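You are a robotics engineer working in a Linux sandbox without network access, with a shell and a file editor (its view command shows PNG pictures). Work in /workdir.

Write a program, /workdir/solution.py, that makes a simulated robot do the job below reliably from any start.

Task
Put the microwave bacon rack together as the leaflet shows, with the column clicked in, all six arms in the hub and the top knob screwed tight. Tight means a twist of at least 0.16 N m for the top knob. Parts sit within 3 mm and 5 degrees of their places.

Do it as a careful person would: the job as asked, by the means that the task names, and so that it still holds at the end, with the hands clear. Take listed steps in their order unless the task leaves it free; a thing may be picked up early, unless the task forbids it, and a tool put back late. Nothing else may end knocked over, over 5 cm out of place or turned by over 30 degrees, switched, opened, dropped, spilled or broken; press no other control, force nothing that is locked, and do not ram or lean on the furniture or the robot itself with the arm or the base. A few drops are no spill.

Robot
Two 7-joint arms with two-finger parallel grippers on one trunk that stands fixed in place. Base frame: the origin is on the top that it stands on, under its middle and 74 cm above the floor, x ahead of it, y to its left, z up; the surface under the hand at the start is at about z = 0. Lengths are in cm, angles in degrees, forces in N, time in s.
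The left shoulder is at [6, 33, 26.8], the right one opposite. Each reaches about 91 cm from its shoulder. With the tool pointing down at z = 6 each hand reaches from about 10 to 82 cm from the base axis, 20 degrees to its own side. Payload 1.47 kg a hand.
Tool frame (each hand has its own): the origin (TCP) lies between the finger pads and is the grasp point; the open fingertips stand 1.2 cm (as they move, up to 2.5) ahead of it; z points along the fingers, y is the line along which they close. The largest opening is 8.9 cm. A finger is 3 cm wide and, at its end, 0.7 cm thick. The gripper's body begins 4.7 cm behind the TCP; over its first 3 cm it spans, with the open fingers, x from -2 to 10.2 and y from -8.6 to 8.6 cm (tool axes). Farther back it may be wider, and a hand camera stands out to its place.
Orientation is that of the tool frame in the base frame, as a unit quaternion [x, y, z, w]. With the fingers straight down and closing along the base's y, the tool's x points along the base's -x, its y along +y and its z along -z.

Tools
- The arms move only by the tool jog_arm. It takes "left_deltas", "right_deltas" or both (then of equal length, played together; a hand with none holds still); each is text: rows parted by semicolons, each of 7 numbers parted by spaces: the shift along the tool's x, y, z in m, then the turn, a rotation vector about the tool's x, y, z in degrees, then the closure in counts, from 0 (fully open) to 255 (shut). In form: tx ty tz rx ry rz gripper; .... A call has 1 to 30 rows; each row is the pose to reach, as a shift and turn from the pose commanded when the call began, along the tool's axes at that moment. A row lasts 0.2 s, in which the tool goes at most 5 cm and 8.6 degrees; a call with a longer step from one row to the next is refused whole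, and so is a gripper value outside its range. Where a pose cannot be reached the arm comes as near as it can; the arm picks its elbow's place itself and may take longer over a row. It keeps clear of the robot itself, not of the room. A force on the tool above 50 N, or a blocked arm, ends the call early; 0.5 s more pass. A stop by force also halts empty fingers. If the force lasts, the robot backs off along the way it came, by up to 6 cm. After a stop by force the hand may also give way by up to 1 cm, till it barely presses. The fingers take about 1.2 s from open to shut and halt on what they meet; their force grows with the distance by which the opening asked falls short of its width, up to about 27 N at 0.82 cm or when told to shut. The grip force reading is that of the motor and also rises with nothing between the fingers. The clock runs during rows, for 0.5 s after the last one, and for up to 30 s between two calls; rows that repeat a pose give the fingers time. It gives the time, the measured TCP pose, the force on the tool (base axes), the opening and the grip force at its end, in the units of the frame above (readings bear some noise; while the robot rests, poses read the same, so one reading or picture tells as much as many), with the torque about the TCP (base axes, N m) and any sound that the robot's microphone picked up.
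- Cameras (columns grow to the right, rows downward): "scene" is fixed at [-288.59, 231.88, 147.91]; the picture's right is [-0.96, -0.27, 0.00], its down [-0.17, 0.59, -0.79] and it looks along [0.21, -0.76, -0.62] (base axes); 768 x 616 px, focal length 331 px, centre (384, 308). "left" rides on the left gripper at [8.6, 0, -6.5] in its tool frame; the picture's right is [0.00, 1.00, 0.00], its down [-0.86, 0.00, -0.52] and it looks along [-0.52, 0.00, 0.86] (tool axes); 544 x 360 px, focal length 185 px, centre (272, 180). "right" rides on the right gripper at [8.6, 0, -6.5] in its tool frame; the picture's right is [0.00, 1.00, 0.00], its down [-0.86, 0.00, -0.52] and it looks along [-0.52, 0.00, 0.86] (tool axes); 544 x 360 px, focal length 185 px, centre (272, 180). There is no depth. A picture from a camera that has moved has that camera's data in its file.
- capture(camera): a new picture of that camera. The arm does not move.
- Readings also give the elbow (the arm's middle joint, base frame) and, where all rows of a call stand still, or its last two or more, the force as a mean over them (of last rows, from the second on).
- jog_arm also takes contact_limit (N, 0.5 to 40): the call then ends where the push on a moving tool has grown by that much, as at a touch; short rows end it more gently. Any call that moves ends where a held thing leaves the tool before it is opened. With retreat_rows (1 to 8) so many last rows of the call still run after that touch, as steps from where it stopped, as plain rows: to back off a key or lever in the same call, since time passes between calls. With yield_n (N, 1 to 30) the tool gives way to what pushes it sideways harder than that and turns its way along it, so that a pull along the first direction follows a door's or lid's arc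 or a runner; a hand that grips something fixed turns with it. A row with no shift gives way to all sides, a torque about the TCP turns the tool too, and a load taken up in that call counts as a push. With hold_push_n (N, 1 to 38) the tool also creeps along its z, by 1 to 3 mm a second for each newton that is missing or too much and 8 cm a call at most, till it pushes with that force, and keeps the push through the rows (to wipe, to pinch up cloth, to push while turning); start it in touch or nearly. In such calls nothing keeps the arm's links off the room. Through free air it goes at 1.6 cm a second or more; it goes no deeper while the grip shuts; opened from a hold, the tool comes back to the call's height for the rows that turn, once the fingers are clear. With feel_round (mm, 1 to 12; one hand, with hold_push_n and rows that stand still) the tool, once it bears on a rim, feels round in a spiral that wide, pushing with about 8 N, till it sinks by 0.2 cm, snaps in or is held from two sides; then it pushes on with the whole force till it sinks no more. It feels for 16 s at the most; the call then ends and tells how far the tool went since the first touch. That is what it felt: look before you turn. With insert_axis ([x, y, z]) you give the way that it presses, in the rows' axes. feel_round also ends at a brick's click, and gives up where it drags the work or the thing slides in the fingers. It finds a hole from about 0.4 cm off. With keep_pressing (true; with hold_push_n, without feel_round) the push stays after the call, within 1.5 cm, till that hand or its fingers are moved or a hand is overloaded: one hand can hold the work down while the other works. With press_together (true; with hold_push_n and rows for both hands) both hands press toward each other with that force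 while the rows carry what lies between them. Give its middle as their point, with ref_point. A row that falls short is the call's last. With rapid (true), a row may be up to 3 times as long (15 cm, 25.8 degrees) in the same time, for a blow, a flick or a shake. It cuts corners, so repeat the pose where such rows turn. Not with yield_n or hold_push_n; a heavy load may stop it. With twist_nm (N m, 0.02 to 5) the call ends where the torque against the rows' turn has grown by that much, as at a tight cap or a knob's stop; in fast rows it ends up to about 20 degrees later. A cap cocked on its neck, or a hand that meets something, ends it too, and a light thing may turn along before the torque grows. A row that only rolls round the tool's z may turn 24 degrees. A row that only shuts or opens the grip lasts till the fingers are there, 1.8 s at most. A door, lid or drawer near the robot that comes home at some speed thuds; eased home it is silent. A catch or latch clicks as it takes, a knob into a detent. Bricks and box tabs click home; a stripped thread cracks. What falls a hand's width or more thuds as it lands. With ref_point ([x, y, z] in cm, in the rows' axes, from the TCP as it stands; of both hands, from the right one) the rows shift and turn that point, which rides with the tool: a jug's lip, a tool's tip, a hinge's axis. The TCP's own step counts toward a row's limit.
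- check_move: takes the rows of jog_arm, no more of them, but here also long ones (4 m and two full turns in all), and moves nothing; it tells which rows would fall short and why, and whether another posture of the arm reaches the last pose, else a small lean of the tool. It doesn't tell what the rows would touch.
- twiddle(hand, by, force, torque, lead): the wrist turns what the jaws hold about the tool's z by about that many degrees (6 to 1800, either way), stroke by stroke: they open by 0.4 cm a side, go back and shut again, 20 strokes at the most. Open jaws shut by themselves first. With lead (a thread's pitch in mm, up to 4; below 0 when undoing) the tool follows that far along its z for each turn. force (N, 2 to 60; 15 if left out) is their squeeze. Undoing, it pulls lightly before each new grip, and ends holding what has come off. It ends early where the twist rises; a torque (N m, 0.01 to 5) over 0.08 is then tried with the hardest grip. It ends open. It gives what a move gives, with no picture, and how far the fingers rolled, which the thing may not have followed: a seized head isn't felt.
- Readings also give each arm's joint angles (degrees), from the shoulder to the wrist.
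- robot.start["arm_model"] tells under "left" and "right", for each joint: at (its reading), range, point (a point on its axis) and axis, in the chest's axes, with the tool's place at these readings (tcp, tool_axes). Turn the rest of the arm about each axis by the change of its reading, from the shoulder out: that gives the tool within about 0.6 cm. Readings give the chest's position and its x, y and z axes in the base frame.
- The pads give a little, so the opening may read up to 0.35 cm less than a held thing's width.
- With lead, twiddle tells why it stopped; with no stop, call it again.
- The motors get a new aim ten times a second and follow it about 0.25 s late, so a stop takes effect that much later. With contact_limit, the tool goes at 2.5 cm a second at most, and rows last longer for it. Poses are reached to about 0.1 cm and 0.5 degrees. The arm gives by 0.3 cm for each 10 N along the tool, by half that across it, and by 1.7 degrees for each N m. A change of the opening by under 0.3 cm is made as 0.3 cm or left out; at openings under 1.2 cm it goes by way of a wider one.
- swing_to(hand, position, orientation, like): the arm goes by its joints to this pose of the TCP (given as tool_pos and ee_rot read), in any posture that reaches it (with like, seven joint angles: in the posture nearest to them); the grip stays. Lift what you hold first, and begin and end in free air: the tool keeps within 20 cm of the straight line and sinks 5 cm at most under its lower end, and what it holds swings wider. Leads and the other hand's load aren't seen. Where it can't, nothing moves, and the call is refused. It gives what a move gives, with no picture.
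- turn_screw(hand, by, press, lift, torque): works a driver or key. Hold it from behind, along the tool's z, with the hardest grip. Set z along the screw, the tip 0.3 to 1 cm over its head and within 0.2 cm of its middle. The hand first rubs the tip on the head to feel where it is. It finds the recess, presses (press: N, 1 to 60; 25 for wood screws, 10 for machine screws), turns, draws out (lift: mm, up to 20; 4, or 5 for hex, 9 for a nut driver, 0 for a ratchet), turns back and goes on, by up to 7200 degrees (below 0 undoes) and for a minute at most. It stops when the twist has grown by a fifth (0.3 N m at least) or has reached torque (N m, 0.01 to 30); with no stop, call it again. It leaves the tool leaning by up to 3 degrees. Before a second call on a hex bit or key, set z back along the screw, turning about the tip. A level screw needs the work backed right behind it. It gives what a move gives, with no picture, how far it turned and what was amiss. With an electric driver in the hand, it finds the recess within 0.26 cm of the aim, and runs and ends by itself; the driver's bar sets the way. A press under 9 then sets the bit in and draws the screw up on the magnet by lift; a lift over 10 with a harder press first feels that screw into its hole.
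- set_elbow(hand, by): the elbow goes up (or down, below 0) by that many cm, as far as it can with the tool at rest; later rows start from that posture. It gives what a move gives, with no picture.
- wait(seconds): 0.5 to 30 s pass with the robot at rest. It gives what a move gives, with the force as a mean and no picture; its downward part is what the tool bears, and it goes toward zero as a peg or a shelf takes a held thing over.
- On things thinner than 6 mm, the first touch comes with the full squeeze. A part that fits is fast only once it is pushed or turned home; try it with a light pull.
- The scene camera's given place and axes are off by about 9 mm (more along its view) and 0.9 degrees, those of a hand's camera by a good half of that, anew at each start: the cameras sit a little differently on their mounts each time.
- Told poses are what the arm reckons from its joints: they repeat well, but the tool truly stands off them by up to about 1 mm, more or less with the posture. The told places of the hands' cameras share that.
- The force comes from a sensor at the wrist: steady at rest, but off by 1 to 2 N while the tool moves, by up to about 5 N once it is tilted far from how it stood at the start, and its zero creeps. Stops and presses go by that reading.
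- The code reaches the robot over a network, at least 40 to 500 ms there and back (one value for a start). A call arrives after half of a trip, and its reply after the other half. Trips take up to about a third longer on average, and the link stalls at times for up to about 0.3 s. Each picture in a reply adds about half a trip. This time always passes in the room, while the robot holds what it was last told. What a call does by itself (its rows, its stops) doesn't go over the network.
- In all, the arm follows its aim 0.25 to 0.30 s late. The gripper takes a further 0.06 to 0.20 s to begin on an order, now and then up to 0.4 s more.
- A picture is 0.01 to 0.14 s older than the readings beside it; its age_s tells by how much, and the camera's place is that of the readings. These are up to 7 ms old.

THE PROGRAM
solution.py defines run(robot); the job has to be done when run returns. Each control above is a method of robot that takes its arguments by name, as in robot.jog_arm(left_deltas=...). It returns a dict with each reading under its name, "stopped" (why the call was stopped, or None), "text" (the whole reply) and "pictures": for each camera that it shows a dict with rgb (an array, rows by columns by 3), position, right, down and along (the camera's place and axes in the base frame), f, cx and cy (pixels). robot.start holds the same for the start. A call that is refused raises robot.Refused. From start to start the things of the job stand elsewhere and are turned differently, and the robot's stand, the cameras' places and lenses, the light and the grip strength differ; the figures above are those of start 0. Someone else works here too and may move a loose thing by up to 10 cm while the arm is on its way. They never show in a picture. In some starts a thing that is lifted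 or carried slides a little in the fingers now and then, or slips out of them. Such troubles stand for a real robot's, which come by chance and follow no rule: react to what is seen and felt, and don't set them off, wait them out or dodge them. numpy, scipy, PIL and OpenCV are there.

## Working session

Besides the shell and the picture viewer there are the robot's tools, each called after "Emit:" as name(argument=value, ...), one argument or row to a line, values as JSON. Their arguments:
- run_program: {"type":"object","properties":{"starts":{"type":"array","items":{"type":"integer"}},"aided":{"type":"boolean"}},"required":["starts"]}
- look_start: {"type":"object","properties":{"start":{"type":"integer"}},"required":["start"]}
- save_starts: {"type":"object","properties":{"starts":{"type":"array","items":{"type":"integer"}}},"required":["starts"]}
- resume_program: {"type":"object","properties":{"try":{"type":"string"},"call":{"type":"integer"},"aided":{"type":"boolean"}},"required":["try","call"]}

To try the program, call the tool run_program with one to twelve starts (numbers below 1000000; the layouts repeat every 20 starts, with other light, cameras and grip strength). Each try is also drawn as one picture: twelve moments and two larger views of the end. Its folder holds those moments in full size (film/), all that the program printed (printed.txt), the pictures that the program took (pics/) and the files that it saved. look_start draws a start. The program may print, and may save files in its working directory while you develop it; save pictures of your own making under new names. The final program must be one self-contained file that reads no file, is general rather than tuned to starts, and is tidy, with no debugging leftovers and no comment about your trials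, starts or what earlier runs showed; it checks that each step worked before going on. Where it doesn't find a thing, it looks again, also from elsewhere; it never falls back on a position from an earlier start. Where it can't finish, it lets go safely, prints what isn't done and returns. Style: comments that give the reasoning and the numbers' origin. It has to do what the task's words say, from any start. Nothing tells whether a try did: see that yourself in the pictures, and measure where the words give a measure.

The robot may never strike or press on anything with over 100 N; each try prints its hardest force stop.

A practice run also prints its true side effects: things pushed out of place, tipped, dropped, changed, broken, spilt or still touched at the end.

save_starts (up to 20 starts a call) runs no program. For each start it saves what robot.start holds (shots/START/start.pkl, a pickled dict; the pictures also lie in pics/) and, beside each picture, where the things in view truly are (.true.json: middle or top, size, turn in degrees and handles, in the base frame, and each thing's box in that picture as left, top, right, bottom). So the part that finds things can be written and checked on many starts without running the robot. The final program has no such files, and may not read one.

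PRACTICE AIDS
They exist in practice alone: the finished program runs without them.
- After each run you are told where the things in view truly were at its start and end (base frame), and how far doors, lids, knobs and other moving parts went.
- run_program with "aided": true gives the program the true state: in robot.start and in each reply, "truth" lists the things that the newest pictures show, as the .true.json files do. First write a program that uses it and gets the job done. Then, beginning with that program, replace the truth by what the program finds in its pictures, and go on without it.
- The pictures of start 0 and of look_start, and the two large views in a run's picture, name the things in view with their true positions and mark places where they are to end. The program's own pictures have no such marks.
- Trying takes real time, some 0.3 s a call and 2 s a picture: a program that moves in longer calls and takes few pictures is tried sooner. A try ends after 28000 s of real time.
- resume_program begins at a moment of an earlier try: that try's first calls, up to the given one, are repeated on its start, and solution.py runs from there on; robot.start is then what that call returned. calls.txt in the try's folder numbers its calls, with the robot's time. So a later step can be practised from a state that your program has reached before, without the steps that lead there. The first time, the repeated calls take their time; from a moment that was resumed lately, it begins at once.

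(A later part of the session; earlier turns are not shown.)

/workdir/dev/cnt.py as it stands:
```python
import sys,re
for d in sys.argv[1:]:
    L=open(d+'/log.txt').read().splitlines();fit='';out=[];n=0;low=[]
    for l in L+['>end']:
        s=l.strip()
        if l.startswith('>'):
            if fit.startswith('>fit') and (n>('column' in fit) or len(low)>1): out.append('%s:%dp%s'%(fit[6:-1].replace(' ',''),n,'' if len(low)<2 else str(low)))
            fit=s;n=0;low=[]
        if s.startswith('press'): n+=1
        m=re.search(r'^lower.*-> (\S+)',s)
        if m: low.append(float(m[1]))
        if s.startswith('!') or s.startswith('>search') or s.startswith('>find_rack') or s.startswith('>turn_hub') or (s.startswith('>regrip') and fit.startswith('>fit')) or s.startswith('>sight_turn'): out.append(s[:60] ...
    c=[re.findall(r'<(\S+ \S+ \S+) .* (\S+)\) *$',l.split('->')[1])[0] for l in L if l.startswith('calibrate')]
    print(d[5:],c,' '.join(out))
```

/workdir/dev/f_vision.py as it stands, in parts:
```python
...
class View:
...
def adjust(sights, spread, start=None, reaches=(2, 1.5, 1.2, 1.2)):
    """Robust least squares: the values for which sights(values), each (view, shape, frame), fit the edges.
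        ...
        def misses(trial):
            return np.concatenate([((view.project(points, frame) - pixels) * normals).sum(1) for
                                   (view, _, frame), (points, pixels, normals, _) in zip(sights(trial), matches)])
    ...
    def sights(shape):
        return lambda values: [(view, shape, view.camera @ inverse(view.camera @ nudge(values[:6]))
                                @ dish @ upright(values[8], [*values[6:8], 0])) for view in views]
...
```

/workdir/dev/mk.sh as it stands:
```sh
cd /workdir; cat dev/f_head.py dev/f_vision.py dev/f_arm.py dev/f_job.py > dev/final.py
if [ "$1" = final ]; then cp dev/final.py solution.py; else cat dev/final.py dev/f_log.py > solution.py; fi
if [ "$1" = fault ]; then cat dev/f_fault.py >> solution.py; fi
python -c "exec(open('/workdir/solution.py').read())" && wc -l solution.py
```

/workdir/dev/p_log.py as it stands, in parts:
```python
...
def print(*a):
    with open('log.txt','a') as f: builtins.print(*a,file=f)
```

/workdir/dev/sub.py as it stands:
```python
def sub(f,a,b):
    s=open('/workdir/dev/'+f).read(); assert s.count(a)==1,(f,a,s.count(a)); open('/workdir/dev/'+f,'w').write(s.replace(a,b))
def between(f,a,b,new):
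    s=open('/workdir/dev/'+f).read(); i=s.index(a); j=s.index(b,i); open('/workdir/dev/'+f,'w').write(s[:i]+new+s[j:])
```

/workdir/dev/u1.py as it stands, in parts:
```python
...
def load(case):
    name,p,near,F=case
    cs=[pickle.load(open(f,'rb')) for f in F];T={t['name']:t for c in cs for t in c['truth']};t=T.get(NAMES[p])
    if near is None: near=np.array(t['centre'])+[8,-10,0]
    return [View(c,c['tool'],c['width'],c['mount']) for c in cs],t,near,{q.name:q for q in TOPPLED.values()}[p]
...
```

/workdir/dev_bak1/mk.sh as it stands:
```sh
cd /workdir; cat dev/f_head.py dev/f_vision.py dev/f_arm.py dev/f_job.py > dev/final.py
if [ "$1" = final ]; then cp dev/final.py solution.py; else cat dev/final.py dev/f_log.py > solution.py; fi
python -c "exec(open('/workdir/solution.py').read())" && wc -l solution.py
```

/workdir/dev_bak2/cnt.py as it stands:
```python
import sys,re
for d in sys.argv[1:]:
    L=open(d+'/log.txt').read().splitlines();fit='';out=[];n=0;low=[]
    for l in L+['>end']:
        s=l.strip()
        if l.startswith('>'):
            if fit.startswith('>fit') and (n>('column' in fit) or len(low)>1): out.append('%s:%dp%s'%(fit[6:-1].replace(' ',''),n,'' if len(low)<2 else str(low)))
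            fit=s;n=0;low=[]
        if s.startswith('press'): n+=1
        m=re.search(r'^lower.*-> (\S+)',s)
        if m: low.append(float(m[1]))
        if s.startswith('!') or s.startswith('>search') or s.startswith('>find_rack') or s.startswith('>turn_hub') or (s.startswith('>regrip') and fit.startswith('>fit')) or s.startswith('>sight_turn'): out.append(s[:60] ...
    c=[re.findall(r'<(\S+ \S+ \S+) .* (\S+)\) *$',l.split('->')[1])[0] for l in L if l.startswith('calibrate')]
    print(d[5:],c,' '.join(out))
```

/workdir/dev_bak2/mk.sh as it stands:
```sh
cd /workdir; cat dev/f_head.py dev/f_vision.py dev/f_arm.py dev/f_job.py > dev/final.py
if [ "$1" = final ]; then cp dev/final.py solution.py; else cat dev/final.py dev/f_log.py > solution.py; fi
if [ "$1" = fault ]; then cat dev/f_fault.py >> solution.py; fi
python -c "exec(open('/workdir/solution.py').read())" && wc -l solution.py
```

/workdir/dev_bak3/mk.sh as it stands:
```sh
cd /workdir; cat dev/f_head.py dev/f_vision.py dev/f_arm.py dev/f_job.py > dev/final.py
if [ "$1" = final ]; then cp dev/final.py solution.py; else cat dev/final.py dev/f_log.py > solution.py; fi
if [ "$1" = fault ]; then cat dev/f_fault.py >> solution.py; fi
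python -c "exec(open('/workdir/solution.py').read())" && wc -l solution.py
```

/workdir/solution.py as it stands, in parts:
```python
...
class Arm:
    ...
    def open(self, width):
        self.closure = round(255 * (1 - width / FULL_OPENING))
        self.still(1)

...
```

Emit:
run_program(
  starts=[120,129,126,127,133,134],
  aided=true,
)

```text
start 120: the program ran to its end; ended at 947 s after 570 calls; force stops 0; side effects: none; picture: runs/040_start120/film.png
truly, at the start (base frame, cm): drip dish middle [32.9, 23.4, 1.5], turned 82.0 degrees; round grate middle [35.0, 57.1, 1.6], turned -88.0 degrees; rack hub middle [29.8, 42.9, 2.2], turned -88.0 degrees; rack arm middle [44.2, -19.0, 2.1], turned -89.0 degrees; rack arm middle [40.2, -19.1, 2.1], turned -89.0 degrees; rack arm middle [36.2, -19.1, 2.1], turned -89.0 degrees; rack arm middle [32.2, -19.1, 2.1], turned -89.0 degrees; rack arm middle [28.2, -19.2, 2.1], turned -89.0 degrees; rack arm middle [24.2, -19.2, 2.1], turned -89.0 degrees; splatter shield middle [34.1, -4.8, 2.5], turned -89.0 degrees; rack column middle [40.3, 42.5, 10.4], turned -88.0 degrees; top knob middle [22.4, 49.5, 1.8], turned -88.0 degrees; second bacon rack tray middle [34.1, -9.4, 1.0], turned -89.0 degrees; bacon rack leaflet middle [58.5, 29.1, 13.3], turned -84.0 degrees
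truly, at the end (base frame, cm): drip dish middle [33.1, 23.4, 1.5], turned 82.0 degrees; round grate middle [33.1, 23.3, 2.0], turned -158.0 degrees; rack hub middle [33.1, 23.4, 15.8], turned -157.0 degrees; rack arm middle [37.6, 25.4, 16.0], turned 23.0 degrees; rack arm middle [37.1, 20.5, 16.0], turned -37.0 degrees; rack arm middle [29.1, 26.4, 16.0], turned 143.0 degrees; rack arm middle [28.6, 21.5, 16.0], turned -157.0 degrees; rack arm middle [32.5, 18.5, 16.0], turned -97.0 degrees; rack arm middle [33.7, 28.3, 16.0], turned 83.0 degrees; splatter shield middle [33.1, 23.4, 17.6], turned -56.0 degrees; rack column middle [33.1, 23.4, 10.8], turned 83.0 degrees; top knob middle [33.1, 23.4, 21.1], turned -177.0 degrees; bacon rack leaflet middle [58.5, 29.1, 13.3], turned -84.0 degrees; first bacon rack tray middle [31.4, 51.7, 1.3], turned -88.0 degrees; second bacon rack tray middle [34.1, -9.4, 1.0], turned -89.0 degrees
column [([38.6, 39.7, 3.6], 90)]; The rack is together and the knob is tight.
VERDICT gra 0.10/0.0/t0 col 0.00/0.0/t0 hub 0.00/0.0/t0 shi 0.00/0.0/t0 kno 0.00/0.0/t0 | 6 arms off 0.18 tilt 3 | hub yaw [1.0]

start 129: the program ran to its end; ended at 794 s after 555 calls; force stops 0; side effects: none; picture: runs/040_start129/film.png
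truly, at the start (base frame, cm): drip dish middle [28.2, 19.2, 1.5], turned 0.0 degrees; round grate middle [30.3, 51.9, 1.6], turned -91.0 degrees; rack hub middle [24.5, 38.0, 2.2], turned -91.0 degrees; rack arm middle [38.2, -20.9, 2.1], turned -94.0 degrees; rack arm middle [34.2, -20.7, 2.1], turned -94.0 degrees; rack arm middle [30.2, -20.4, 2.1], turned -94.0 degrees; rack arm middle [26.2, -20.2, 2.1], turned -94.0 degrees; rack arm middle [22.2, -19.9, 2.1], turned -94.0 degrees; splatter shield middle [29.1, -6.0, 2.5], turned -94.0 degrees; rack column middle [34.9, 37.1, 10.4], turned -91.0 degrees; bacon rack leaflet middle [55.3, 22.1, 13.3], turned -86.0 degrees; second bacon rack tray middle [28.8, -10.6, 1.0], turned -94.0 degrees
truly, at the end (base frame, cm): drip dish middle [28.3, 19.1, 1.5], turned 0.0 degrees; round grate middle [28.4, 19.1, 2.0], turned -151.0 degrees; rack hub middle [28.3, 19.1, 15.8], turned -120.0 degrees; rack arm middle [33.3, 19.1, 16.0], turned 0.0 degrees; rack arm middle [23.4, 19.1, 16.0], turned -180.0 degrees; rack arm middle [30.8, 14.9, 16.0], turned -60.0 degrees; rack arm middle [25.9, 14.8, 16.0], turned -120.0 degrees; rack arm middle [25.8, 23.4, 16.0], turned 120.0 degrees; rack arm middle [30.8, 23.4, 16.0], turned 60.0 degrees; splatter shield middle [28.3, 19.1, 17.6], turned -66.0 degrees; rack column middle [28.3, 19.1, 10.8], turned -120.0 degrees; top knob middle [28.3, 19.1, 21.1], turned 161.0 degrees; bacon rack leaflet middle [55.3, 22.1, 13.3], turned -86.0 degrees; first bacon rack tray middle [26.5, 46.8, 1.3], turned -91.0 degrees; second bacon rack tray middle [28.8, -10.6, 1.0], turned -94.0 degrees
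column [([32.4, 29.9, 10.0], 0)]; The rack is together and the knob is tight.
VERDICT gra 0.10/0.0/t0 col 0.00/0.0/t0 hub 0.00/0.0/t0 shi 0.00/0.0/t0 kno 0.00/0.0/t0 | 6 arms off 0.10 tilt 3 | hub yaw [0.0]

start 126: the program ran to its end; ended at 799 s after 510 calls; force stops 0; side effects: none; picture: runs/040_start126/film.png
truly, at the start (base frame, cm): drip dish middle [36.6, 22.8, 1.5], turned 170.0 degrees; round grate middle [36.6, 55.2, 1.6], turned -91.0 degrees; rack hub middle [30.8, 41.3, 2.1], turned -91.0 degrees; rack arm middle [40.6, -16.1, 2.1], turned -82.0 degrees; rack arm middle [36.7, -16.7, 2.1], turned -82.0 degrees; rack arm middle [32.7, -17.2, 2.1], turned -82.0 degrees; rack arm middle [28.7, -17.8, 2.1], turned -82.0 degrees; rack arm middle [24.8, -18.4, 2.1], turned -82.0 degrees; rack arm middle [20.8, -19.0, 2.1], turned -82.0 degrees; splatter shield middle [28.6, -3.4, 2.5], turned -82.0 degrees; rack column middle [41.3, 40.5, 10.4], turned -91.0 degrees; bacon rack leaflet middle [60.9, 30.3, 13.3], turned -91.0 degrees; second bacon rack tray middle [29.3, -7.9, 1.0], turned -82.0 degrees; first bacon rack tray middle [33.0, 50.1, 1.3], turned -91.0 degrees
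truly, at the end (base frame, cm): drip dish middle [36.7, 22.8, 1.5], turned 169.0 degrees; round grate middle [36.7, 22.8, 2.0], turned -160.0 degrees; rack hub middle [36.8, 22.8, 15.8], turned -130.0 degrees; rack arm middle [38.5, 18.2, 16.0], turned -70.0 degrees; rack arm middle [41.6, 22.0, 16.0], turned -10.0 degrees; rack arm middle [35.1, 27.5, 16.0], turned 110.0 degrees; rack arm middle [40.0, 26.6, 16.0], turned 50.0 degrees; rack arm middle [31.9, 23.7, 16.0], turned 170.0 degrees; rack arm middle [33.6, 19.1, 16.0], turned -130.0 degrees; splatter shield middle [36.8, 22.8, 17.6], turned -43.0 degrees; rack column middle [36.7, 22.8, 10.8], turned -130.0 degrees; top knob middle [36.7, 22.8, 21.1], turned -175.0 degrees; bacon rack leaflet middle [60.9, 30.3, 13.3], turned -91.0 degrees; first bacon rack tray middle [32.8, 50.0, 1.3], turned -91.0 degrees; second bacon rack tray middle [29.3, -7.9, 1.0], turned -82.0 degrees
column [([37.7, 26.5, 11.5], 0)]; The rack is together and the knob is tight.
VERDICT gra 0.00/0.0/t0 col 0.00/0.0/t0 hub 0.10/0.0/t0 shi 0.10/0.0/t0 kno 0.00/0.0/t0 | 6 arms off 0.21 tilt 3 | hub yaw [1.0]

start 127: the program ran to its end; ended at 770 s after 505 calls; force stops 0; side effects: none; picture: runs/040_start127/film.png
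truly, at the start (base frame, cm): drip dish middle [36.2, 22.7, 1.5], turned -176.0 degrees; round grate middle [34.6, 56.1, 1.6], turned -83.0 degrees; rack hub middle [30.7, 41.6, 2.1], turned -83.0 degrees; rack arm middle [40.2, -18.0, 2.1], turned -103.0 degrees; rack arm middle [36.3, -17.2, 2.1], turned -103.0 degrees; rack arm middle [32.4, -16.3, 2.1], turned -103.0 degrees; rack arm middle [28.5, -15.4, 2.1], turned -103.0 degrees; rack arm middle [24.6, -14.5, 2.1], turned -103.0 degrees; rack arm middle [20.7, -13.6, 2.1], turned -103.0 degrees; splatter shield middle [33.7, -1.9, 2.5], turned -103.0 degrees; rack column middle [41.2, 42.1, 10.4], turned -83.0 degrees; top knob middle [22.7, 47.4, 1.8], turned -83.0 degrees; second bacon rack tray middle [32.6, -6.4, 1.0], turned -103.0 degrees; bacon rack leaflet middle [59.9, 24.9, 13.3], turned -90.0 degrees
truly, at the end (base frame, cm): drip dish middle [36.3, 22.7, 1.5], turned -176.0 degrees; round grate middle [36.2, 22.7, 2.0], turned -147.0 degrees; rack hub middle [36.3, 22.7, 15.8], turned -116.0 degrees; rack arm middle [39.0, 18.7, 16.0], turned -56.0 degrees; rack arm middle [31.4, 22.4, 16.0], turned -176.0 degrees; rack arm middle [41.2, 23.1, 16.0], turned 4.0 degrees; rack arm middle [34.1, 18.3, 16.0], turned -116.0 degrees; rack arm middle [33.6, 26.9, 16.0], turned 124.0 degrees; rack arm middle [38.5, 27.2, 16.0], turned 64.0 degrees; splatter shield middle [36.3, 22.8, 17.6], turned -69.0 degrees; rack column middle [36.3, 22.7, 10.8], turned -116.0 degrees; top knob middle [36.3, 22.7, 21.1], turned -171.0 degrees; bacon rack leaflet middle [59.9, 24.9, 13.3], turned -90.0 degrees; first bacon rack tray middle [31.5, 50.5, 1.3], turned -83.0 degrees; second bacon rack tray middle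 [32.6, -6.4, 1.0], turned -103.0 degrees
The rack is together and the knob is tight.
VERDICT gra 0.10/0.0/t0 col 0.00/0.0/t0 hub 0.00/0.0/t0 shi 0.10/0.0/t0 kno 0.00/0.0/t0 | 6 arms off 0.14 tilt 3 | hub yaw [0.0]

start 133: the program ran to its end; ended at 852 s after 554 calls; force stops 0; side effects: none; picture: runs/040_start133/film.png
truly, at the start (base frame, cm): drip dish middle [37.6, 19.6, 1.5], turned -87.0 degrees; round grate middle [35.8, 52.6, 1.6], turned -92.0 degrees; rack hub middle [29.8, 38.7, 2.2], turned -92.0 degrees; rack arm middle [42.0, -20.7, 2.1], turned -91.0 degrees; rack arm middle [38.0, -20.6, 2.1], turned -91.0 degrees; rack arm middle [34.0, -20.6, 2.1], turned -91.0 degrees; rack arm middle [30.0, -20.5, 2.1], turned -91.0 degrees; splatter shield middle [32.2, -6.2, 2.5], turned -91.0 degrees; rack column middle [40.3, 37.7, 10.4], turned -92.0 degrees; bacon rack leaflet middle [60.8, 20.0, 13.3], turned -87.0 degrees; second bacon rack tray middle [32.1, -10.8, 1.0], turned -91.0 degrees; first bacon rack tray middle [32.0, 47.5, 1.3], turned -92.0 degrees
truly, at the end (base frame, cm): drip dish middle [37.6, 19.6, 1.5], turned -87.0 degrees; round grate middle [37.6, 19.6, 2.0], turned -146.0 degrees; rack hub middle [37.7, 19.6, 15.8], turned -147.0 degrees; rack arm middle [41.8, 22.3, 16.0], turned 33.0 degrees; rack arm middle [33.3, 21.9, 16.0], turned 153.0 degrees; rack arm middle [42.1, 17.4, 16.0], turned -27.0 degrees; rack arm middle [33.5, 16.9, 16.0], turned -147.0 degrees; rack arm middle [37.9, 14.7, 16.0], turned -87.0 degrees; rack arm middle [37.4, 24.5, 16.0], turned 93.0 degrees; splatter shield middle [37.6, 19.6, 17.6], turned -59.0 degrees; rack column middle [37.6, 19.6, 10.8],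 turned 153.0 degrees; top knob middle [37.6, 19.6, 21.1], turned -177.0 degrees; bacon rack leaflet middle [60.8, 20.0, 13.3], turned -87.0 degrees; first bacon rack tray middle [32.0, 47.4, 1.3], turned -91.0 degrees; second bacon rack tray middle [32.1, -10.8, 1.0], turned -91.0 degrees
column [([45.3, 34.4, 2.5], 102)]; The rack is together and the knob is tight.
VERDICT gra 0.00/0.0/t0 col 0.00/0.0/t0 hub 0.10/0.0/t0 shi 0.00/0.0/t0 kno 0.00/0.0/t0 | 6 arms off 0.14 tilt 3 | hub yaw [0.0]

start 134: the program ran to its end; ended at 1312 s after 692 calls; force stops 0; side effects: none; picture: runs/040_start134/film.png
truly, at the start (base frame, cm): drip dish middle [29.6, 19.3, 1.5], turned 159.0 degrees; round grate middle [35.8, 53.3, 1.6], turned -88.0 degrees; rack hub middle [30.6, 39.1, 2.2], turned -88.0 degrees; rack arm middle [44.2, -21.6, 2.1], turned -88.0 degrees; rack arm middle [40.2, -21.8, 2.1], turned -88.0 degrees; rack arm middle [36.2, -21.9, 2.1], turned -88.0 degrees; rack arm middle [32.2, -22.1, 2.1], turned -88.0 degrees; rack arm middle [28.2, -22.2, 2.1], turned -88.0 degrees; rack arm middle [24.2, -22.4, 2.1], turned -88.0 degrees; splatter shield middle [33.6, -7.7, 2.5], turned -88.0 degrees; rack column middle [41.2, 38.7, 10.4], turned -88.0 degrees; top knob middle [23.2, 45.7, 1.8], turned -88.0 degrees; second bacon rack tray middle [33.8, -12.3, 1.0], turned -88.0 degrees; bacon rack leaflet middle [58.7, 26.3, 13.3], turned -85.0 degrees
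truly, at the end (base frame, cm): drip dish middle [29.7, 19.3, 1.5], turned 159.0 degrees; round grate middle [29.7, 19.1, 2.0], turned -139.0 degrees; rack hub middle [29.7, 19.3, 15.8], turned 158.0 degrees; rack arm middle [30.4, 14.4, 16.0], turned -82.0 degrees; rack arm middle [33.6, 22.3, 16.0], turned 38.0 degrees; rack arm middle [34.3, 17.4, 16.0], turned -22.0 degrees; rack arm middle [29.0, 24.2, 16.0], turned 98.0 degrees; rack arm middle [25.1, 21.2, 16.0], turned 158.0 degrees; rack arm middle [25.8, 16.2, 16.0], turned -142.0 degrees; splatter shield middle [29.7, 19.3, 17.6], turned -63.0 degrees; rack column middle [29.7, 19.3, 10.8], turned -141.0 degrees; top knob middle [29.7, 19.3, 21.1], turned 178.0 degrees; bacon rack leaflet middle [58.7, 26.3, 13.3], turned -85.0 degrees; first bacon rack tray middle [32.3, 47.9, 1.3], turned -88.0 degrees; second bacon rack tray middle [33.8, -12.3, 1.0], turned -88.0 degrees
hub [([29.8, 24.4, 3.2], 0)]; The rack is together and the knob is tight.
VERDICT gra 0.20/0.0/t0 col 0.00/0.0/t0 hub 0.00/0.0/t0 shi 0.00/0.0/t0 kno 0.00/0.0/t0 | 6 arms off 0.15 tilt 3 | hub yaw [-1.0]
```

```bash
cd /workdir; cp dev/f_*.py dev/final.py dev_bak3/; python dev/cnt.py runs/040_start134 runs/040_start120 | cut -c1-1500; awk '/DROP at/,/>fit \(arm 0/' runs/040_start134/log.txt | grep -v "^ *measure\|in_hand\|^ *pic\|DIP\|find_fallen" | cut -c1-170 | head -40
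```

```text
040_start134 [('0.32 0.13 0.45', '0.80')] !stand_up Lost('the fingers did not close on the hub') !stand_up Lost('the fingers did not close on the hub') !take Lost('the hub is no longer at [36.5 51.7]') >search (hub (<36.50 51.69 0.44 y150.0 t0.0>)) hub:3p[0.05, 1.22, -0.04] arm3:2p >turn_hub (<25.05 21.17 14.26 y157.7 t3.0>)
040_start120 [('0.38 -0.24 0.64', '0.79')] column:1p[-0.09, 0.08] hub:1p >turn_hub (<28.88 26.24 14.26 y145.8 t3.0>) shield:1p
DROP at <29.92 24.59 27.98 y169.6 t0.2> rack <29.66 19.32 0.00 y-21.3 t0.0>
   TEXT heard: thud
TRUTH [([29.8, 24.4, 3.2], 0)]
 inspect (hub 0)  -> (None None) twist 0.0
 inspect (hub 0)  -> (None None) twist 0.0
 inspect (hub 0)  -> (None None) twist 0.0
 >recover (hub [29.92 24.59 27.97])
  >stand_up (hub <29.76 24.39 1.50 y-60.2 t0.9> 0)
  !stand_up Lost('the fingers did not close on the hub')
  >stand_up (hub <29.77 24.39 1.49 y-60.2 t0.7> 1)
  !stand_up Lost('the fingers did not close on the hub')
  >stand_up (hub <29.81 24.40 3.54 y-15.0 t2.6> 2)
   lower (<35.78 53.28 4.01 y114.2 t70.0>)  -> 0.05 <35.74 53.16 4.06 y114.1 t70.3> F[-0.7  0.1  0.5] T0.08 w5.68 STOP
  >stand_up (hub <37.52 49.85 3.17 y125.2 t89.6> 3)
    press (6.00 4)  -> None <35.85 53.36 3.46 y114.4 t68.9> F[-0.7 -1.2  7.1] T0.10 w5.77 
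    press (6.00 4)  -> None <35.84 53.31 3.43 y114.3 t68.7> F[-0.3  0.3  5.2] T0.01 w5.77 
   lower (<35.78 53.28 2.21 y114.2 t70.0>)  -> 1.22 <35.84 53.31 3.43 y114.3 t68.7> F[-0.3  0.3  5.2] T0.01 w5.77 
 !take Lost('the hub is no longer at [36.5 51.7]')
 >search (hub (<36.50 51.69 0.44 y150.0 t0.0>))
  find (() hub 2)  -> (<27.38 55.15 0.45 y24.5 t0.0>) 
 take (hub <27.38 55.15 0.45 y24.5 t0.0>)  -> None <27.32 55.14 5.20 y-133.9 t0.3> F[ 0.7 -0.3  0.1] T0.01 w2.69 
 line_up (hub 0)  -> <29.57 19.29 18.80 y120.6 t0.3> <29.59 19.28 25.86 y120.5 t0.3> F[ 0.5  0.1 -0.8] T0.01 w2.69 
  press (6.00 4)  -> None <29.55 19.33 19.43 y120.4 t0.2> F[ 0.4  1.  -0.2] T0.01 w2.69 
 lower (<29.57 19.29 18.80 y120.6 t0.3>)  -> -0.04 <29.57 19.36 18.76 y120.4 t0.2> F[-0.1  0.4  0.2] T0.01 w2.69 STOP
 inspect (hub 0)  -> (<29.61 19.30 14.07 y-21.4 t0.0> 0.02) twist 0.0
>fit (arm 0)
```

```bash
cd /workdir; sh dev/mk.sh final; awk 'length>120{print FNR": "length}' solution.py; python - <<'E'
import ast,re,collections
src=open('/workdir/solution.py').read();T=ast.parse(src)
names=collections.Counter(re.findall(r'[A-Za-z_][A-Za-z_0-9]*',re.sub(r'#.*','',src)))
for n in ast.walk(T):
    if isinstance(n,(ast.FunctionDef,ast.ClassDef)) and names[n.name]<2: print('unused def',n.name)
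    if isinstance(n,ast.Name) and isinstance(n.ctx,ast.Store) and names[n.id]<2: print('unused var',n.id,n.lineno)
    if isinstance(n,ast.Attribute) and isinstance(n.ctx,ast.Store) and names[n.attr]<2: print('unused attr',n.attr)
    if isinstance(n,ast.FunctionDef):
        loads={m.id for m in ast.walk(n) if isinstance(m,ast.Name) and isinstance(m.ctx,ast.Load)}
        for m in ast.walk(n):
            if isinstance(m,ast.Name) and isinstance(m.ctx,ast.Store) and m.id not in loads and m.id!='_': print('local unused',n.name,m.id)
        for a in n.args.args:
            if a.arg not in loads and a.arg!='self': print('arg unused',n.name,a.arg)
E
grep -n -i "truth\|open(\|pickle\|trial\|start \|run \|print\|seen in\|earlier\|tried" solution.py | grep -v "arm.open\|self.open" | cut -c1-170
```

```text
1401 solution.py
local unused spot score
local unused spot score
local unused scan score
local unused scan score
local unused scan score
unused def run
112:    angles = np.radians(start + np.arange(corners) * 360 / corners)
170:                    self.points.append([*(start + (end - start) * part), z])
469:    values = np.zeros(len(spread)) if start is None else np.array(start, float)
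474:        def misses(trial):
476:                                   (view, _, frame), (points, pixels, normals, _) in zip(sights(trial), matches)])
624:    trials = [adjust(sights(SOCKET), np.eye(9)[8] * 100, [*values[:8], yaw]) for yaw in about(24, 12)]
625:    values, spread[8] = max(trials, key=lambda trial: sum(trial[1]))[0], 100
641:        start = robot.start
801:    def open(self, width):
881:    def search(self, part, tried=()):
882:        """The frames of such parts on the table; places that were tried in vain count only in the second round."""
884:            frames = [frame for frame in find(self.survey(lookouts), part, (6 if part is ARM else 1) + len(tried))
885:                      if number > 1 or all(apart(frame, place) > 1.5 for place in tried)]
1245:        frame, tried = self.waiting[part].pop(0) if self.waiting[part] else None, []
1248:                frame, *self.waiting[part] = self.search(part, tried)
1252:                frame, tried = None, tried + [frame]
1329:        start = hand_down(place + UP * z, arm.easy_heading(place) + 150 * sense)
1370:                for _ in range(2):  # tight but high: it has run on askew, so it is undone and started anew
1395:        print("The rack is together and the knob is tight.")
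1397:        print(f"Stopped: {trouble}. Not done: {', '.join(name for name, _ in steps)}.")
1401:        print(f"The hand could not be taken clear: {trouble}.")
```

```bash
cd /workdir; python - <<'E'
exec(open('dev/sub.py').read())
sub('f_vision.py','def misses(trial):','def misses(guess):')
sub('f_vision.py','zip(sights(trial), matches)','zip(sights(guess), matches)')
sub('f_vision.py','    trials = [adjust(','    turns = [adjust(')
sub('f_vision.py','max(trials, key=lambda trial: sum(trial[1]))','max(turns, key=lambda result: sum(result[1]))')
E
sh dev/mk.sh final; cp dev/f_*.py dev/final.py dev_bak3/; md5sum solution.py
cat > dev/chk.py <<'E'
import sys,re,math
for blk in re.split(r'(?=start \d+: )',open(sys.argv[1]).read()):
    pass
E
ls runs/040_start120 | grep -v pkl; head -c 600 runs/040_start120/printed.txt; tail -3 runs/040_start120/calls.txt | cut -c1-200
```

```text
1401 solution.py
4fb20472044beac3deaa5304eb9652c3  solution.py
calls.txt
film
film.png
log.txt
pics
printed.txt
solution.py
column [([38.6, 39.7, 3.6], 90)]; The rack is together and the knob is tight.
VERDICT gra 0.10/0.0/t0 col 0.00/0.0/t0 hub 0.00/0.0/t0 shi 0.00/0.0/t0 kno 0.00/0.0/t0 | 6 arms off 0.18 tilt 3 | hub yaw [1.0]
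568 945.5 s swing_to
569 946.6 s jog_arm
570 946.7 s capture
```

Emit:
run_program(
  starts=[140,141,142,143,144,145,146,147,148,149],
)

```text
start 140: the program ran to its end; ended at 675 s after 469 calls; force stops 0; side effects: none; picture: runs/041_start140/film.png
truly, at the start (base frame, cm): drip dish middle [32.9, 23.5, 1.5], turned 82.0 degrees; round grate middle [34.9, 57.1, 1.6], turned -88.0 degrees; rack hub middle [29.8, 42.9, 2.2], turned -88.0 degrees; rack arm middle [44.2, -19.0, 2.1], turned -89.0 degrees; rack arm middle [40.2, -19.0, 2.1], turned -89.0 degrees; rack arm middle [36.2, -19.1, 2.1], turned -89.0 degrees; rack arm middle [32.2, -19.1, 2.1], turned -89.0 degrees; rack arm middle [28.2, -19.2, 2.1], turned -89.0 degrees; rack arm middle [24.2, -19.2, 2.1], turned -89.0 degrees; splatter shield middle [34.1, -4.8, 2.5], turned -89.0 degrees; rack column middle [40.3, 42.5, 10.4], turned -88.0 degrees; top knob middle [22.4, 49.5, 1.8], turned -88.0 degrees; second bacon rack tray middle [34.1, -9.4, 1.0], turned -89.0 degrees; bacon rack leaflet middle [58.5, 29.1, 13.3], turned -83.0 degrees
truly, at the end (base frame, cm): drip dish middle [33.0, 23.4, 1.5], turned 82.0 degrees; round grate middle [32.9, 23.4, 2.0], turned -158.0 degrees; rack hub middle [33.0, 23.5, 15.8], turned -157.0 degrees; rack arm middle [33.7, 28.4, 16.0], turned 83.0 degrees; rack arm middle [28.5, 21.6, 16.0], turned -157.0 degrees; rack arm middle [37.6, 25.4, 16.0], turned 23.0 degrees; rack arm middle [29.1, 26.4, 16.0], turned 143.0 degrees; rack arm middle [32.4, 18.6, 16.0], turned -97.0 degrees; rack arm middle [36.9, 20.5, 16.0], turned -37.0 degrees; splatter shield middle [33.0, 23.5, 17.6], turned -56.0 degrees; rack column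 middle [33.0, 23.4, 10.8], turned -98.0 degrees; top knob middle [33.0, 23.4, 21.1], turned -178.0 degrees; bacon rack leaflet middle [58.5, 29.1, 13.3], turned -83.0 degrees; first bacon rack tray middle [31.5, 51.7, 1.3], turned -88.0 degrees; second bacon rack tray middle [34.1, -9.4, 1.0], turned -89.0 degrees
The rack is together and the knob is tight.

start 141: the program ran to its end; ended at 924 s after 483 calls; force stops 0; side effects: none; picture: runs/041_start141/film.png
truly, at the start (base frame, cm): drip dish middle [33.2, 19.9, 1.5], turned -81.0 degrees; round grate middle [31.1, 53.7, 1.7], turned -90.0 degrees; rack hub middle [25.5, 39.7, 2.2], turned -90.0 degrees; rack arm middle [36.7, -18.5, 2.1], turned -81.0 degrees; rack arm middle [32.8, -19.2, 2.1], turned -81.0 degrees; rack arm middle [28.8, -19.8, 2.1], turned -81.0 degrees; rack arm middle [24.9, -20.4, 2.1], turned -81.0 degrees; rack arm middle [20.9, -21.1, 2.1], turned -81.0 degrees; splatter shield middle [24.5, -6.0, 2.5], turned -81.0 degrees; rack column middle [36.0, 39.0, 10.4], turned -90.0 degrees; second bacon rack tray middle [25.3, -10.6, 1.0], turned -81.0 degrees; bacon rack leaflet middle [56.4, 31.5, 13.3], turned -90.0 degrees
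truly, at the end (base frame, cm): drip dish middle [33.3, 19.8, 1.5], turned -81.0 degrees; round grate middle [33.3, 19.9, 2.0], turned -142.0 degrees; rack hub middle [33.3, 19.8, 15.8], turned -141.0 degrees; rack arm middle [37.9, 18.0, 16.0], turned -21.0 degrees; rack arm middle [29.5, 16.7, 16.0], turned -141.0 degrees; rack arm middle [28.7, 21.5, 16.0], turned 159.0 degrees; rack arm middle [37.2, 22.9, 16.0], turned 39.0 degrees; rack arm middle [34.1, 14.9, 16.0], turned -81.0 degrees; rack arm middle [32.5, 24.7, 16.0], turned 99.0 degrees; splatter shield middle [33.3, 19.9, 17.6], turned -42.0 degrees; rack column middle [33.3, 19.8, 10.8], turned -141.0 degrees; top knob middle [33.3, 19.8, 21.1], turned 171.0 degrees; bacon rack leaflet middle [56.4, 31.5, 13.3], turned -90.0 degrees; first bacon rack tray middle [27.5, 48.5, 1.3], turned -90.0 degrees; second bacon rack tray middle [25.3, -10.6, 1.0], turned -81.0 degrees
The rack is together and the knob is tight.

start 142: the program ran to its end; ended at 678 s after 474 calls; force stops 0; side effects: none; picture: runs/041_start142/film.png
truly, at the start (base frame, cm): drip dish middle [36.5, 19.9, 1.5], turned 0.0 degrees; round grate middle [36.1, 53.7, 1.7], turned -90.0 degrees; rack hub middle [30.5, 39.7, 2.2], turned -90.0 degrees; rack arm middle [42.9, -18.7, 2.1], turned -94.0 degrees; rack arm middle [38.9, -18.5, 2.1], turned -94.0 degrees; rack arm middle [35.0, -18.2, 2.1], turned -94.0 degrees; rack arm middle [31.0, -18.0, 2.1], turned -94.0 degrees; rack arm middle [27.0, -17.7, 2.1], turned -94.0 degrees; rack arm middle [23.0, -17.5, 2.1], turned -94.0 degrees; splatter shield middle [33.9, -3.8, 2.5], turned -94.0 degrees; rack column middle [41.0, 39.0, 10.4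], turned -90.0 degrees; bacon rack leaflet middle [60.8, 20.7, 13.3], turned -89.0 degrees; second bacon rack tray middle [33.6, -8.4, 1.0], turned -94.0 degrees; first bacon rack tray middle [32.5, 48.5, 1.3], turned -90.0 degrees
truly, at the end (base frame, cm): drip dish middle [36.6, 19.9, 1.5], turned 0.0 degrees; round grate middle [36.7, 19.9, 2.0], turned -150.0 degrees; rack hub middle [36.6, 19.9, 15.8], turned -120.0 degrees; rack arm middle [34.2, 15.6, 16.0], turned -120.0 degrees; rack arm middle [31.7, 19.8, 16.0], turned -180.0 degrees; rack arm middle [41.5, 19.9, 16.0], turned 0.0 degrees; rack arm middle [39.1, 15.6, 16.0], turned -60.0 degrees; rack arm middle [34.1, 24.1, 16.0], turned 120.0 degrees; rack arm middle [39.0, 24.2, 16.0], turned 60.0 degrees; splatter shield middle [36.6, 19.9, 17.6], turned -64.0 degrees; rack column middle [36.6, 19.9, 10.8], turned -119.0 degrees; top knob middle [36.6, 19.9, 21.1], turned -177.0 degrees; bacon rack leaflet middle [60.8, 20.7, 13.3], turned -89.0 degrees; first bacon rack tray middle [32.4, 48.5, 1.3], turned -90.0 degrees; second bacon rack tray middle [33.6, -8.4, 1.0], turned -94.0 degrees
The rack is together and the knob is tight.

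start 143: the program ran to its end; ended at 959 s after 607 calls; force stops 0; side effects: none; picture: runs/041_start143/film.png
truly, at the start (base frame, cm): drip dish middle [31.5, 20.4, 1.5], turned -82.0 degrees; round grate middle [30.5, 53.4, 1.6], turned -91.0 degrees; rack hub middle [24.7, 39.5, 2.2], turned -91.0 degrees; rack arm middle [38.2, -17.7, 2.1], turned -82.0 degrees; rack arm middle [34.2, -18.3, 2.1], turned -82.0 degrees; rack arm middle [30.3, -18.9, 2.1], turned -82.0 degrees; rack arm middle [26.3, -19.5, 2.1], turned -82.0 degrees; rack arm middle [22.4, -20.1, 2.1], turned -82.0 degrees; rack arm middle [18.4, -20.7, 2.1], turned -82.0 degrees; splatter shield middle [26.2, -5.0, 2.5], turned -82.0 degrees; rack column middle [35.2, 38.7, 10.4], turned -91.0 degrees; bacon rack leaflet middle [54.9, 23.5, 13.3], turned -87.0 degrees; second bacon rack tray middle [26.9, -9.6, 1.0], turned -82.0 degrees
truly, at the end (base frame, cm): drip dish middle [31.6, 20.4, 1.5], turned -82.0 degrees; round grate middle [31.6, 20.3, 2.0], turned -143.0 degrees; rack hub middle [31.6, 20.3, 15.8], turned -143.0 degrees; rack arm middle [36.2, 18.5, 16.0], turned -23.0 degrees; rack arm middle [27.7, 17.3, 16.0], turned -143.0 degrees; rack arm middle [27.1, 22.3, 16.0], turned 157.0 degrees; rack arm middle [31.0, 25.2, 16.0], turned 97.0 degrees; rack arm middle [35.6, 23.3, 16.0], turned 37.0 degrees; rack arm middle [32.3, 15.5, 16.0], turned -83.0 degrees; splatter shield middle [31.6, 20.4, 17.6], turned -46.0 degrees; rack column middle [31.6, 20.4, 10.8], turned -142.0 degrees; top knob middle [31.6, 20.4, 21.1], turned 165.0 degrees; bacon rack leaflet middle [54.9, 23.5, 13.3], turned -87.0 degrees; first bacon rack tray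 middle [26.8, 48.3, 1.3], turned -91.0 degrees; second bacon rack tray middle [26.9, -9.6, 1.0], turned -82.0 degrees
The rack is together and the knob is tight.

start 144: the program ran to its end; ended at 755 s after 469 calls; force stops 0; side effects: none; picture: runs/041_start144/film.png
truly, at the start (base frame, cm): drip dish middle [26.5, 24.6, 1.5], turned 104.0 degrees; round grate middle [36.1, 58.7, 1.7], turned -90.0 degrees; rack hub middle [30.5, 44.7, 2.2], turned -90.0 degrees; rack arm middle [43.1, -16.8, 2.1], turned -85.0 degrees; rack arm middle [39.1, -17.2, 2.1], turned -85.0 degrees; rack arm middle [35.1, -17.5, 2.1], turned -85.0 degrees; rack arm middle [31.1, -17.8, 2.1], turned -85.0 degrees; rack arm middle [27.1, -18.1, 2.1], turned -85.0 degrees; rack arm middle [23.1, -18.4, 2.1], turned -85.0 degrees; splatter shield middle [32.0, -3.4, 2.5], turned -85.0 degrees; rack column middle [41.0, 44.0, 10.4], turned -90.0 degrees; top knob middle [23.3, 51.5, 1.8], turned -90.0 degrees; second bacon rack tray middle [32.3, -8.0, 1.0], turned -85.0 degrees; bacon rack leaflet middle [60.9, 36.5, 13.3], turned -92.0 degrees
truly, at the end (base frame, cm): drip dish middle [26.6, 24.5, 1.5], turned 103.0 degrees; round grate middle [26.7, 24.5, 2.0], turned -167.0 degrees; rack hub middle [26.6, 24.6, 15.8], turned -137.0 degrees; rack arm middle [21.9, 26.0, 16.0], turned 163.0 degrees; rack arm middle [31.3, 23.1, 16.0], turned -17.0 degrees; rack arm middle [22.9, 21.2, 16.0], turned -137.0 degrees; rack arm middle [25.5, 29.4, 16.0], turned 103.0 degrees; rack arm middle [30.2, 27.9, 16.0], turned 43.0 degrees; rack arm middle [27.6, 19.8, 16.0], turned -77.0 degrees; splatter shield middle [26.6, 24.6, 17.6], turned -57.0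 degrees; rack column middle [26.6, 24.5, 10.8], turned -137.0 degrees; top knob middle [26.6, 24.5, 21.1], turned 176.0 degrees; bacon rack leaflet middle [60.9, 36.5, 13.3], turned -92.0 degrees; first bacon rack tray middle [32.4, 53.5, 1.3], turned -90.0 degrees; second bacon rack tray middle [32.3, -8.0, 1.0], turned -85.0 degrees
The rack is together and the knob is tight.

start 145: the program ran to its end; ended at 689 s after 471 calls; force stops 0; side effects: none; picture: runs/041_start145/film.png
truly, at the start (base frame, cm): drip dish middle [23.9, 24.8, 1.5], turned -76.0 degrees; round grate middle [26.1, 58.7, 1.7], turned -90.0 degrees; rack hub middle [20.5, 44.7, 2.2], turned -90.0 degrees; rack arm middle [33.6, -13.2, 2.1], turned -85.0 degrees; rack arm middle [29.6, -13.6, 2.1], turned -85.0 degrees; rack arm middle [25.6, -14.0, 2.1], turned -85.0 degrees; rack arm middle [21.6, -14.4, 2.1], turned -85.0 degrees; splatter shield middle [22.3, 0.1, 2.5], turned -85.0 degrees; rack column middle [31.0, 44.0, 10.4], turned -90.0 degrees; bacon rack leaflet middle [50.3, 24.9, 13.3], turned -91.0 degrees; second bacon rack tray middle [22.7, -4.5, 1.0], turned -85.0 degrees
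truly, at the end (base frame, cm): drip dish middle [24.0, 24.8, 1.5], turned -76.0 degrees; round grate middle [24.1, 24.7, 2.0], turned -166.0 degrees; rack hub middle [24.0, 24.8, 15.8], turned -137.0 degrees; rack arm middle [28.8, 23.4, 16.0], turned -17.0 degrees; rack arm middle [20.5, 21.4, 16.0], turned -137.0 degrees; rack arm middle [22.9, 29.6, 16.0], turned 103.0 degrees; rack arm middle [25.2, 20.0, 16.0], turned -77.0 degrees; rack arm middle [27.6, 28.2, 16.0], turned 43.0 degrees; rack arm middle [19.3, 26.2, 16.0], turned 163.0 degrees; splatter shield middle [24.0, 24.8, 17.6], turned -46.0 degrees; rack column middle [24.0, 24.8, 10.8], turned -136.0 degrees; top knob middle [24.0, 24.8, 21.1], turned 150.0 degrees; bacon rack leaflet middle [50.3, 24.9, 13.3], turned -91.0 degrees; first bacon rack tray middle [22.5, 53.5, 1.3], turned -90.0 degrees; second bacon rack tray middle [22.7, -4.5, 1.0], turned -85.0 degrees
The rack is together and the knob is tight.

start 146: the program ran to its end; ended at 828 s after 511 calls; force stops 0; side effects: none; picture: runs/041_start146/film.png
truly, at the start (base frame, cm): drip dish middle [36.6, 22.9, 1.5], turned 170.0 degrees; round grate middle [36.6, 55.3, 1.6], turned -91.0 degrees; rack hub middle [30.8, 41.4, 2.1], turned -91.0 degrees; rack arm middle [40.6, -16.1, 2.1], turned -82.0 degrees; rack arm middle [36.7, -16.7, 2.1], turned -82.0 degrees; rack arm middle [32.7, -17.2, 2.1], turned -82.0 degrees; rack arm middle [28.7, -17.8, 2.1], turned -82.0 degrees; rack arm middle [24.8, -18.4, 2.1], turned -82.0 degrees; splatter shield middle [28.6, -3.4, 2.5], turned -82.0 degrees; rack column middle [41.3, 40.5, 10.4], turned -91.0 degrees; top knob middle [23.7, 48.3, 1.8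], turned -91.0 degrees; bacon rack leaflet middle [60.9, 30.4, 13.3], turned -91.0 degrees; second bacon rack tray middle [29.3, -7.9, 1.0], turned -82.0 degrees; first bacon rack tray middle [32.9, 50.1, 1.3], turned -91.0 degrees
truly, at the end (base frame, cm): drip dish middle [36.7, 22.9, 1.5], turned 170.0 degrees; round grate middle [36.6, 22.9, 2.0], turned -131.0 degrees; rack hub middle [36.7, 22.9, 15.8], turned -130.0 degrees; rack arm middle [41.6, 22.0, 16.0], turned -10.0 degrees; rack arm middle [31.9, 23.8, 16.0], turned 170.0 degrees; rack arm middle [39.9, 26.6, 16.0], turned 50.0 degrees; rack arm middle [35.0, 27.5, 16.0], turned 110.0 degrees; rack arm middle [38.4, 18.3, 16.0], turned -70.0 degrees; rack arm middle [33.5, 19.1, 16.0], turned -130.0 degrees; splatter shield middle [36.7, 22.9, 17.6], turned -46.0 degrees; rack column middle [36.7, 22.9, 10.8], turned -131.0 degrees; top knob middle [36.7, 22.9, 21.1], turned -173.0 degrees; bacon rack leaflet middle [60.9, 30.4, 13.3], turned -91.0 degrees; first bacon rack tray middle [32.9, 50.1, 1.3], turned -91.0 degrees; second bacon rack tray middle [29.3, -7.9, 1.0], turned -82.0 degrees
The rack is together and the knob is tight.

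start 147: the program ran to its end; ended at 837 s after 518 calls; force stops 0; side effects: none; picture: runs/041_start147/film.png
truly, at the start (base frame, cm): drip dish middle [36.2, 22.7, 1.5], turned -176.0 degrees; round grate middle [34.6, 56.1, 1.6], turned -83.0 degrees; rack hub middle [30.7, 41.5, 2.1], turned -83.0 degrees; rack arm middle [40.2, -18.1, 2.1], turned -103.0 degrees; rack arm middle [36.3, -17.2, 2.1], turned -103.0 degrees; rack arm middle [32.4, -16.3, 2.1], turned -103.0 degrees; rack arm middle [28.5, -15.4, 2.1], turned -103.0 degrees; splatter shield middle [33.7, -1.9, 2.5], turned -103.0 degrees; rack column middle [41.2, 42.1, 10.4], turned -83.0 degrees; bacon rack leaflet middle [60.0, 24.9, 13.3], turned -90.0 degrees; second bacon rack tray middle [32.6, -6.4, 1.0], turned -103.0 degrees; first bacon rack tray middle [31.6, 50.5, 1.3], turned -83.0 degrees
truly, at the end (base frame, cm): drip dish middle [36.3, 22.7, 1.5], turned -176.0 degrees; round grate middle [36.4, 22.7, 2.0], turned -145.0 degrees; rack hub middle [36.3, 22.7, 15.8], turned -118.0 degrees; rack arm middle [38.9, 18.5, 16.0], turned -58.0 degrees; rack arm middle [34.0, 18.4, 16.0], turned -118.0 degrees; rack arm middle [41.2, 22.9, 16.0], turned 2.0 degrees; rack arm middle [38.7, 27.0, 16.0], turned 62.0 degrees; rack arm middle [33.7, 26.9, 16.0], turned 122.0 degrees; rack arm middle [31.4, 22.6, 16.0], turned -178.0 degrees; splatter shield middle [36.3, 22.8, 17.6], turned -68.0 degrees; rack column middle [36.3, 22.7, 10.8], turned -118.0 degrees; top knob middle [36.3, 22.7, 21.1], turned -171.0 degrees; bacon rack leaflet middle [60.0, 24.9, 13.3], turned -90.0 degrees; first bacon rack tray middle [31.6, 50.5, 1.3], turned -83.0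 degrees; second bacon rack tray middle [32.6, -6.4, 1.0], turned -103.0 degrees
The rack is together and the knob is tight.

start 148: the program ran to its end; ended at 718 s after 470 calls; force stops 0; side effects: none; picture: runs/041_start148/film.png
truly, at the start (base frame, cm): drip dish middle [30.0, 22.7, 1.5], turned -90.0 degrees; round grate middle [31.1, 53.7, 1.7], turned -90.0 degrees; rack hub middle [25.5, 39.7, 2.2], turned -90.0 degrees; rack arm middle [38.7, -20.4, 2.1], turned -82.0 degrees; rack arm middle [34.7, -20.9, 2.1], turned -82.0 degrees; rack arm middle [30.8, -21.4, 2.1], turned -82.0 degrees; rack arm middle [26.8, -22.0, 2.1], turned -82.0 degrees; splatter shield middle [26.9, -7.5, 2.5], turned -82.0 degrees; rack column middle [36.0, 39.0, 10.4], turned -90.0 degrees; bacon rack leaflet middle [56.0, 23.2, 13.3], turned -92.0 degrees; second bacon rack tray middle [27.5, -12.1, 1.0], turned -82.0 degrees
truly, at the end (base frame, cm): drip dish middle [30.0, 22.7, 1.5], turned -90.0 degrees; round grate middle [29.9, 22.7, 2.0], turned -150.0 degrees; rack hub middle [30.0, 22.7, 15.8], turned -150.0 degrees; rack arm middle [34.3, 20.2, 16.0], turned -30.0 degrees; rack arm middle [30.0, 17.8, 16.0], turned -90.0 degrees; rack arm middle [25.8, 20.2, 16.0], turned -150.0 degrees; rack arm middle [30.1, 27.6, 16.0], turned 90.0 degrees; rack arm middle [25.8, 25.2, 16.0], turned 150.0 degrees; rack arm middle [34.3, 25.1, 16.0], turned 30.0 degrees; splatter shield middle [30.0, 22.7, 17.6], turned -43.0 degrees; rack column middle [30.0, 22.7, 10.8], turned -90.0 degrees; top knob middle [30.0, 22.7, 21.1], turned 175.0 degrees; bacon rack leaflet middle [56.0, 23.2, 13.3], turned -92.0 degrees; first bacon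 rack tray middle [27.4, 48.5, 1.3], turned -90.0 degrees
The rack is together and the knob is tight.

start 149: the program ran to its end; ended at 747 s after 519 calls; force stops 0; side effects: none; picture: runs/041_start149/film.png
truly, at the start (base frame, cm): drip dish middle [28.2, 19.2, 1.5], turned 0.0 degrees; round grate middle [30.3, 52.0, 1.6], turned -91.0 degrees; rack hub middle [24.4, 38.1, 2.2], turned -91.0 degrees; rack arm middle [38.2, -20.9, 2.1], turned -94.0 degrees; rack arm middle [34.2, -20.6, 2.1], turned -94.0 degrees; rack arm middle [30.2, -20.4, 2.1], turned -94.0 degrees; rack arm middle [26.2, -20.2, 2.1], turned -94.0 degrees; rack arm middle [22.2, -19.9, 2.1], turned -94.0 degrees; splatter shield middle [29.1, -6.0, 2.5], turned -94.0 degrees; rack column middle [34.9, 37.2, 10.4], turned -91.0 degrees; bacon rack leaflet middle [55.3, 22.2, 13.3], turned -86.0 degrees; second bacon rack tray middle [28.8, -10.6, 1.0], turned -94.0 degrees
truly, at the end (base frame, cm): drip dish middle [28.3, 19.2, 1.5], turned 0.0 degrees; round grate middle [28.2, 19.2, 2.0], turned -149.0 degrees; rack hub middle [28.3, 19.2, 15.8], turned -120.0 degrees; rack arm middle [33.2, 19.1, 16.0], turned 0.0 degrees; rack arm middle [23.4, 19.2, 16.0], turned 180.0 degrees; rack arm middle [25.8, 14.9, 16.0], turned -120.0 degrees; rack arm middle [25.8, 23.4, 16.0], turned 120.0 degrees; rack arm middle [30.8, 23.4, 16.0], turned 60.0 degrees; rack arm middle [30.7, 14.9, 16.0], turned -60.0 degrees; splatter shield middle [28.3, 19.1, 17.6], turned -69.0 degrees; rack column middle [28.3, 19.2, 10.8], turned -120.0 degrees; top knob middle [28.3, 19.2, 21.1], turned 164.0 degrees; bacon rack leaflet middle [55.3, 22.2, 13.3], turned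 -86.0 degrees; first bacon rack tray middle [26.5, 46.8, 1.3], turned -91.0 degrees; second bacon rack tray middle [28.8, -10.6, 1.0], turned -94.0 degrees
The rack is together and the knob is tight.
```

```bash
cd /workdir; d=runs/041_start143; ls $d; ls $d/pics | wc -l; ls runs/041_start140/pics | wc -l; ls $d/pics | head -4; cat $d/pics/$(ls $d/pics | grep json | sed -n 30p); python - <<'E'
import glob,json
for n in (143,146,147,149):
    F=sorted(f for f in glob.glob(f'/workdir/runs/041_start{n}/pics/*left*.json') if 'true' not in f)
    print(n,len(F),' '.join('%d:%d,%d,%d'%(k,*json.load(open(f))['position']) for k,f in enumerate(F) if k>=15) if n==143 else '')
E
```

```text
calls.txt
film
film.png
pics
printed.txt
solution.py
244
170
000_left.json
000_left.png
000_right.json
000_right.png
{"position": [39.76, 15.25, 33.91], "right": [-0.5425, -0.8401, 0.0019], "down": [-0.6483, 0.4202, 0.6349], "along": [-0.5342, 0.3432, -0.7726], "f": 184.7, "cx": 272.0, "cy": 180.0, "age_s": 0.083}143 120 15:29,12,22 16:39,16,22 17:36,27,22 18:43,38,34 19:43,38,30 20:43,38,22 21:36,13,34 22:36,13,26 23:36,13,29 24:34,42,33 25:33,42,15 26:34,42,10 27:39,15,33 28:39,15,32 29:40,14,29 30:36,-7,34 31:36,-7,16 32:36,-7,11 33:27,22,34 34:26,22,29 35:33,27,36 36:28,-8,34 37:29,-9,16 38:28,-8,11 39:36,18,34 40:36,18,29 41:29,13,36 42:20,-10,34 43:21,-10,16 44:20,-10,16 45:21,-10,11 46:27,17,34 47:27,17,29 48:26,25,36 49:32,-8,34 50:32,-8,16 51:32,-8,11 52:35,23,34 53:35,23,29 54:36,14,36 55:17,-10,34 56:16,-10,16 57:41,19,36 58:38,42,36 59:36,-4,36 60:24,-9,34 61:24,-10,16 62:24,-9,16 63:24,-9,11 64:32,15,34 65:32,15,29 66:24,18,36 67:41,20,36 68:38,42,36 69:36,-5,36 70:16,-10,34 71:16,-10,16 72:16,-10,11 73:30,25,34 74:30,25,29 75:38,22,36 76:39,16,34 77:30,-12,34 78:30,-12,17 79:30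,-12,12 80:39,16,34 81:39,16,31 82:39,16,33 83:24,54,32 84:24,54,13 85:41,20,36 86:38,41,36 87:36,-5,36 88:48,50,36 89:48,12,36 90:44,-16,36 91:31,63,36 92:26,-23,36 93:41,19,36 94:38,42,36 95:36,-4,36 96:24,54,32 97:24,54,13 98:41,20,36 99:38,42,36 100:36,-4,36 101:41,19,36 102:38,42,36 103:36,-5,36 104:48,50,36 105:48,12,36 106:44,-17,36 107:31,63,36 108:26,-23,36 109:41,20,36 110:38,41,36 111:36,-5,36 112:24,54,32 113:24,54,13 114:24,54,8 115:40,15,32 116:40,15,30 117:42,15,34 118:39,16,36 119:39,16,36
146 84 
147 88 
149 94 
```

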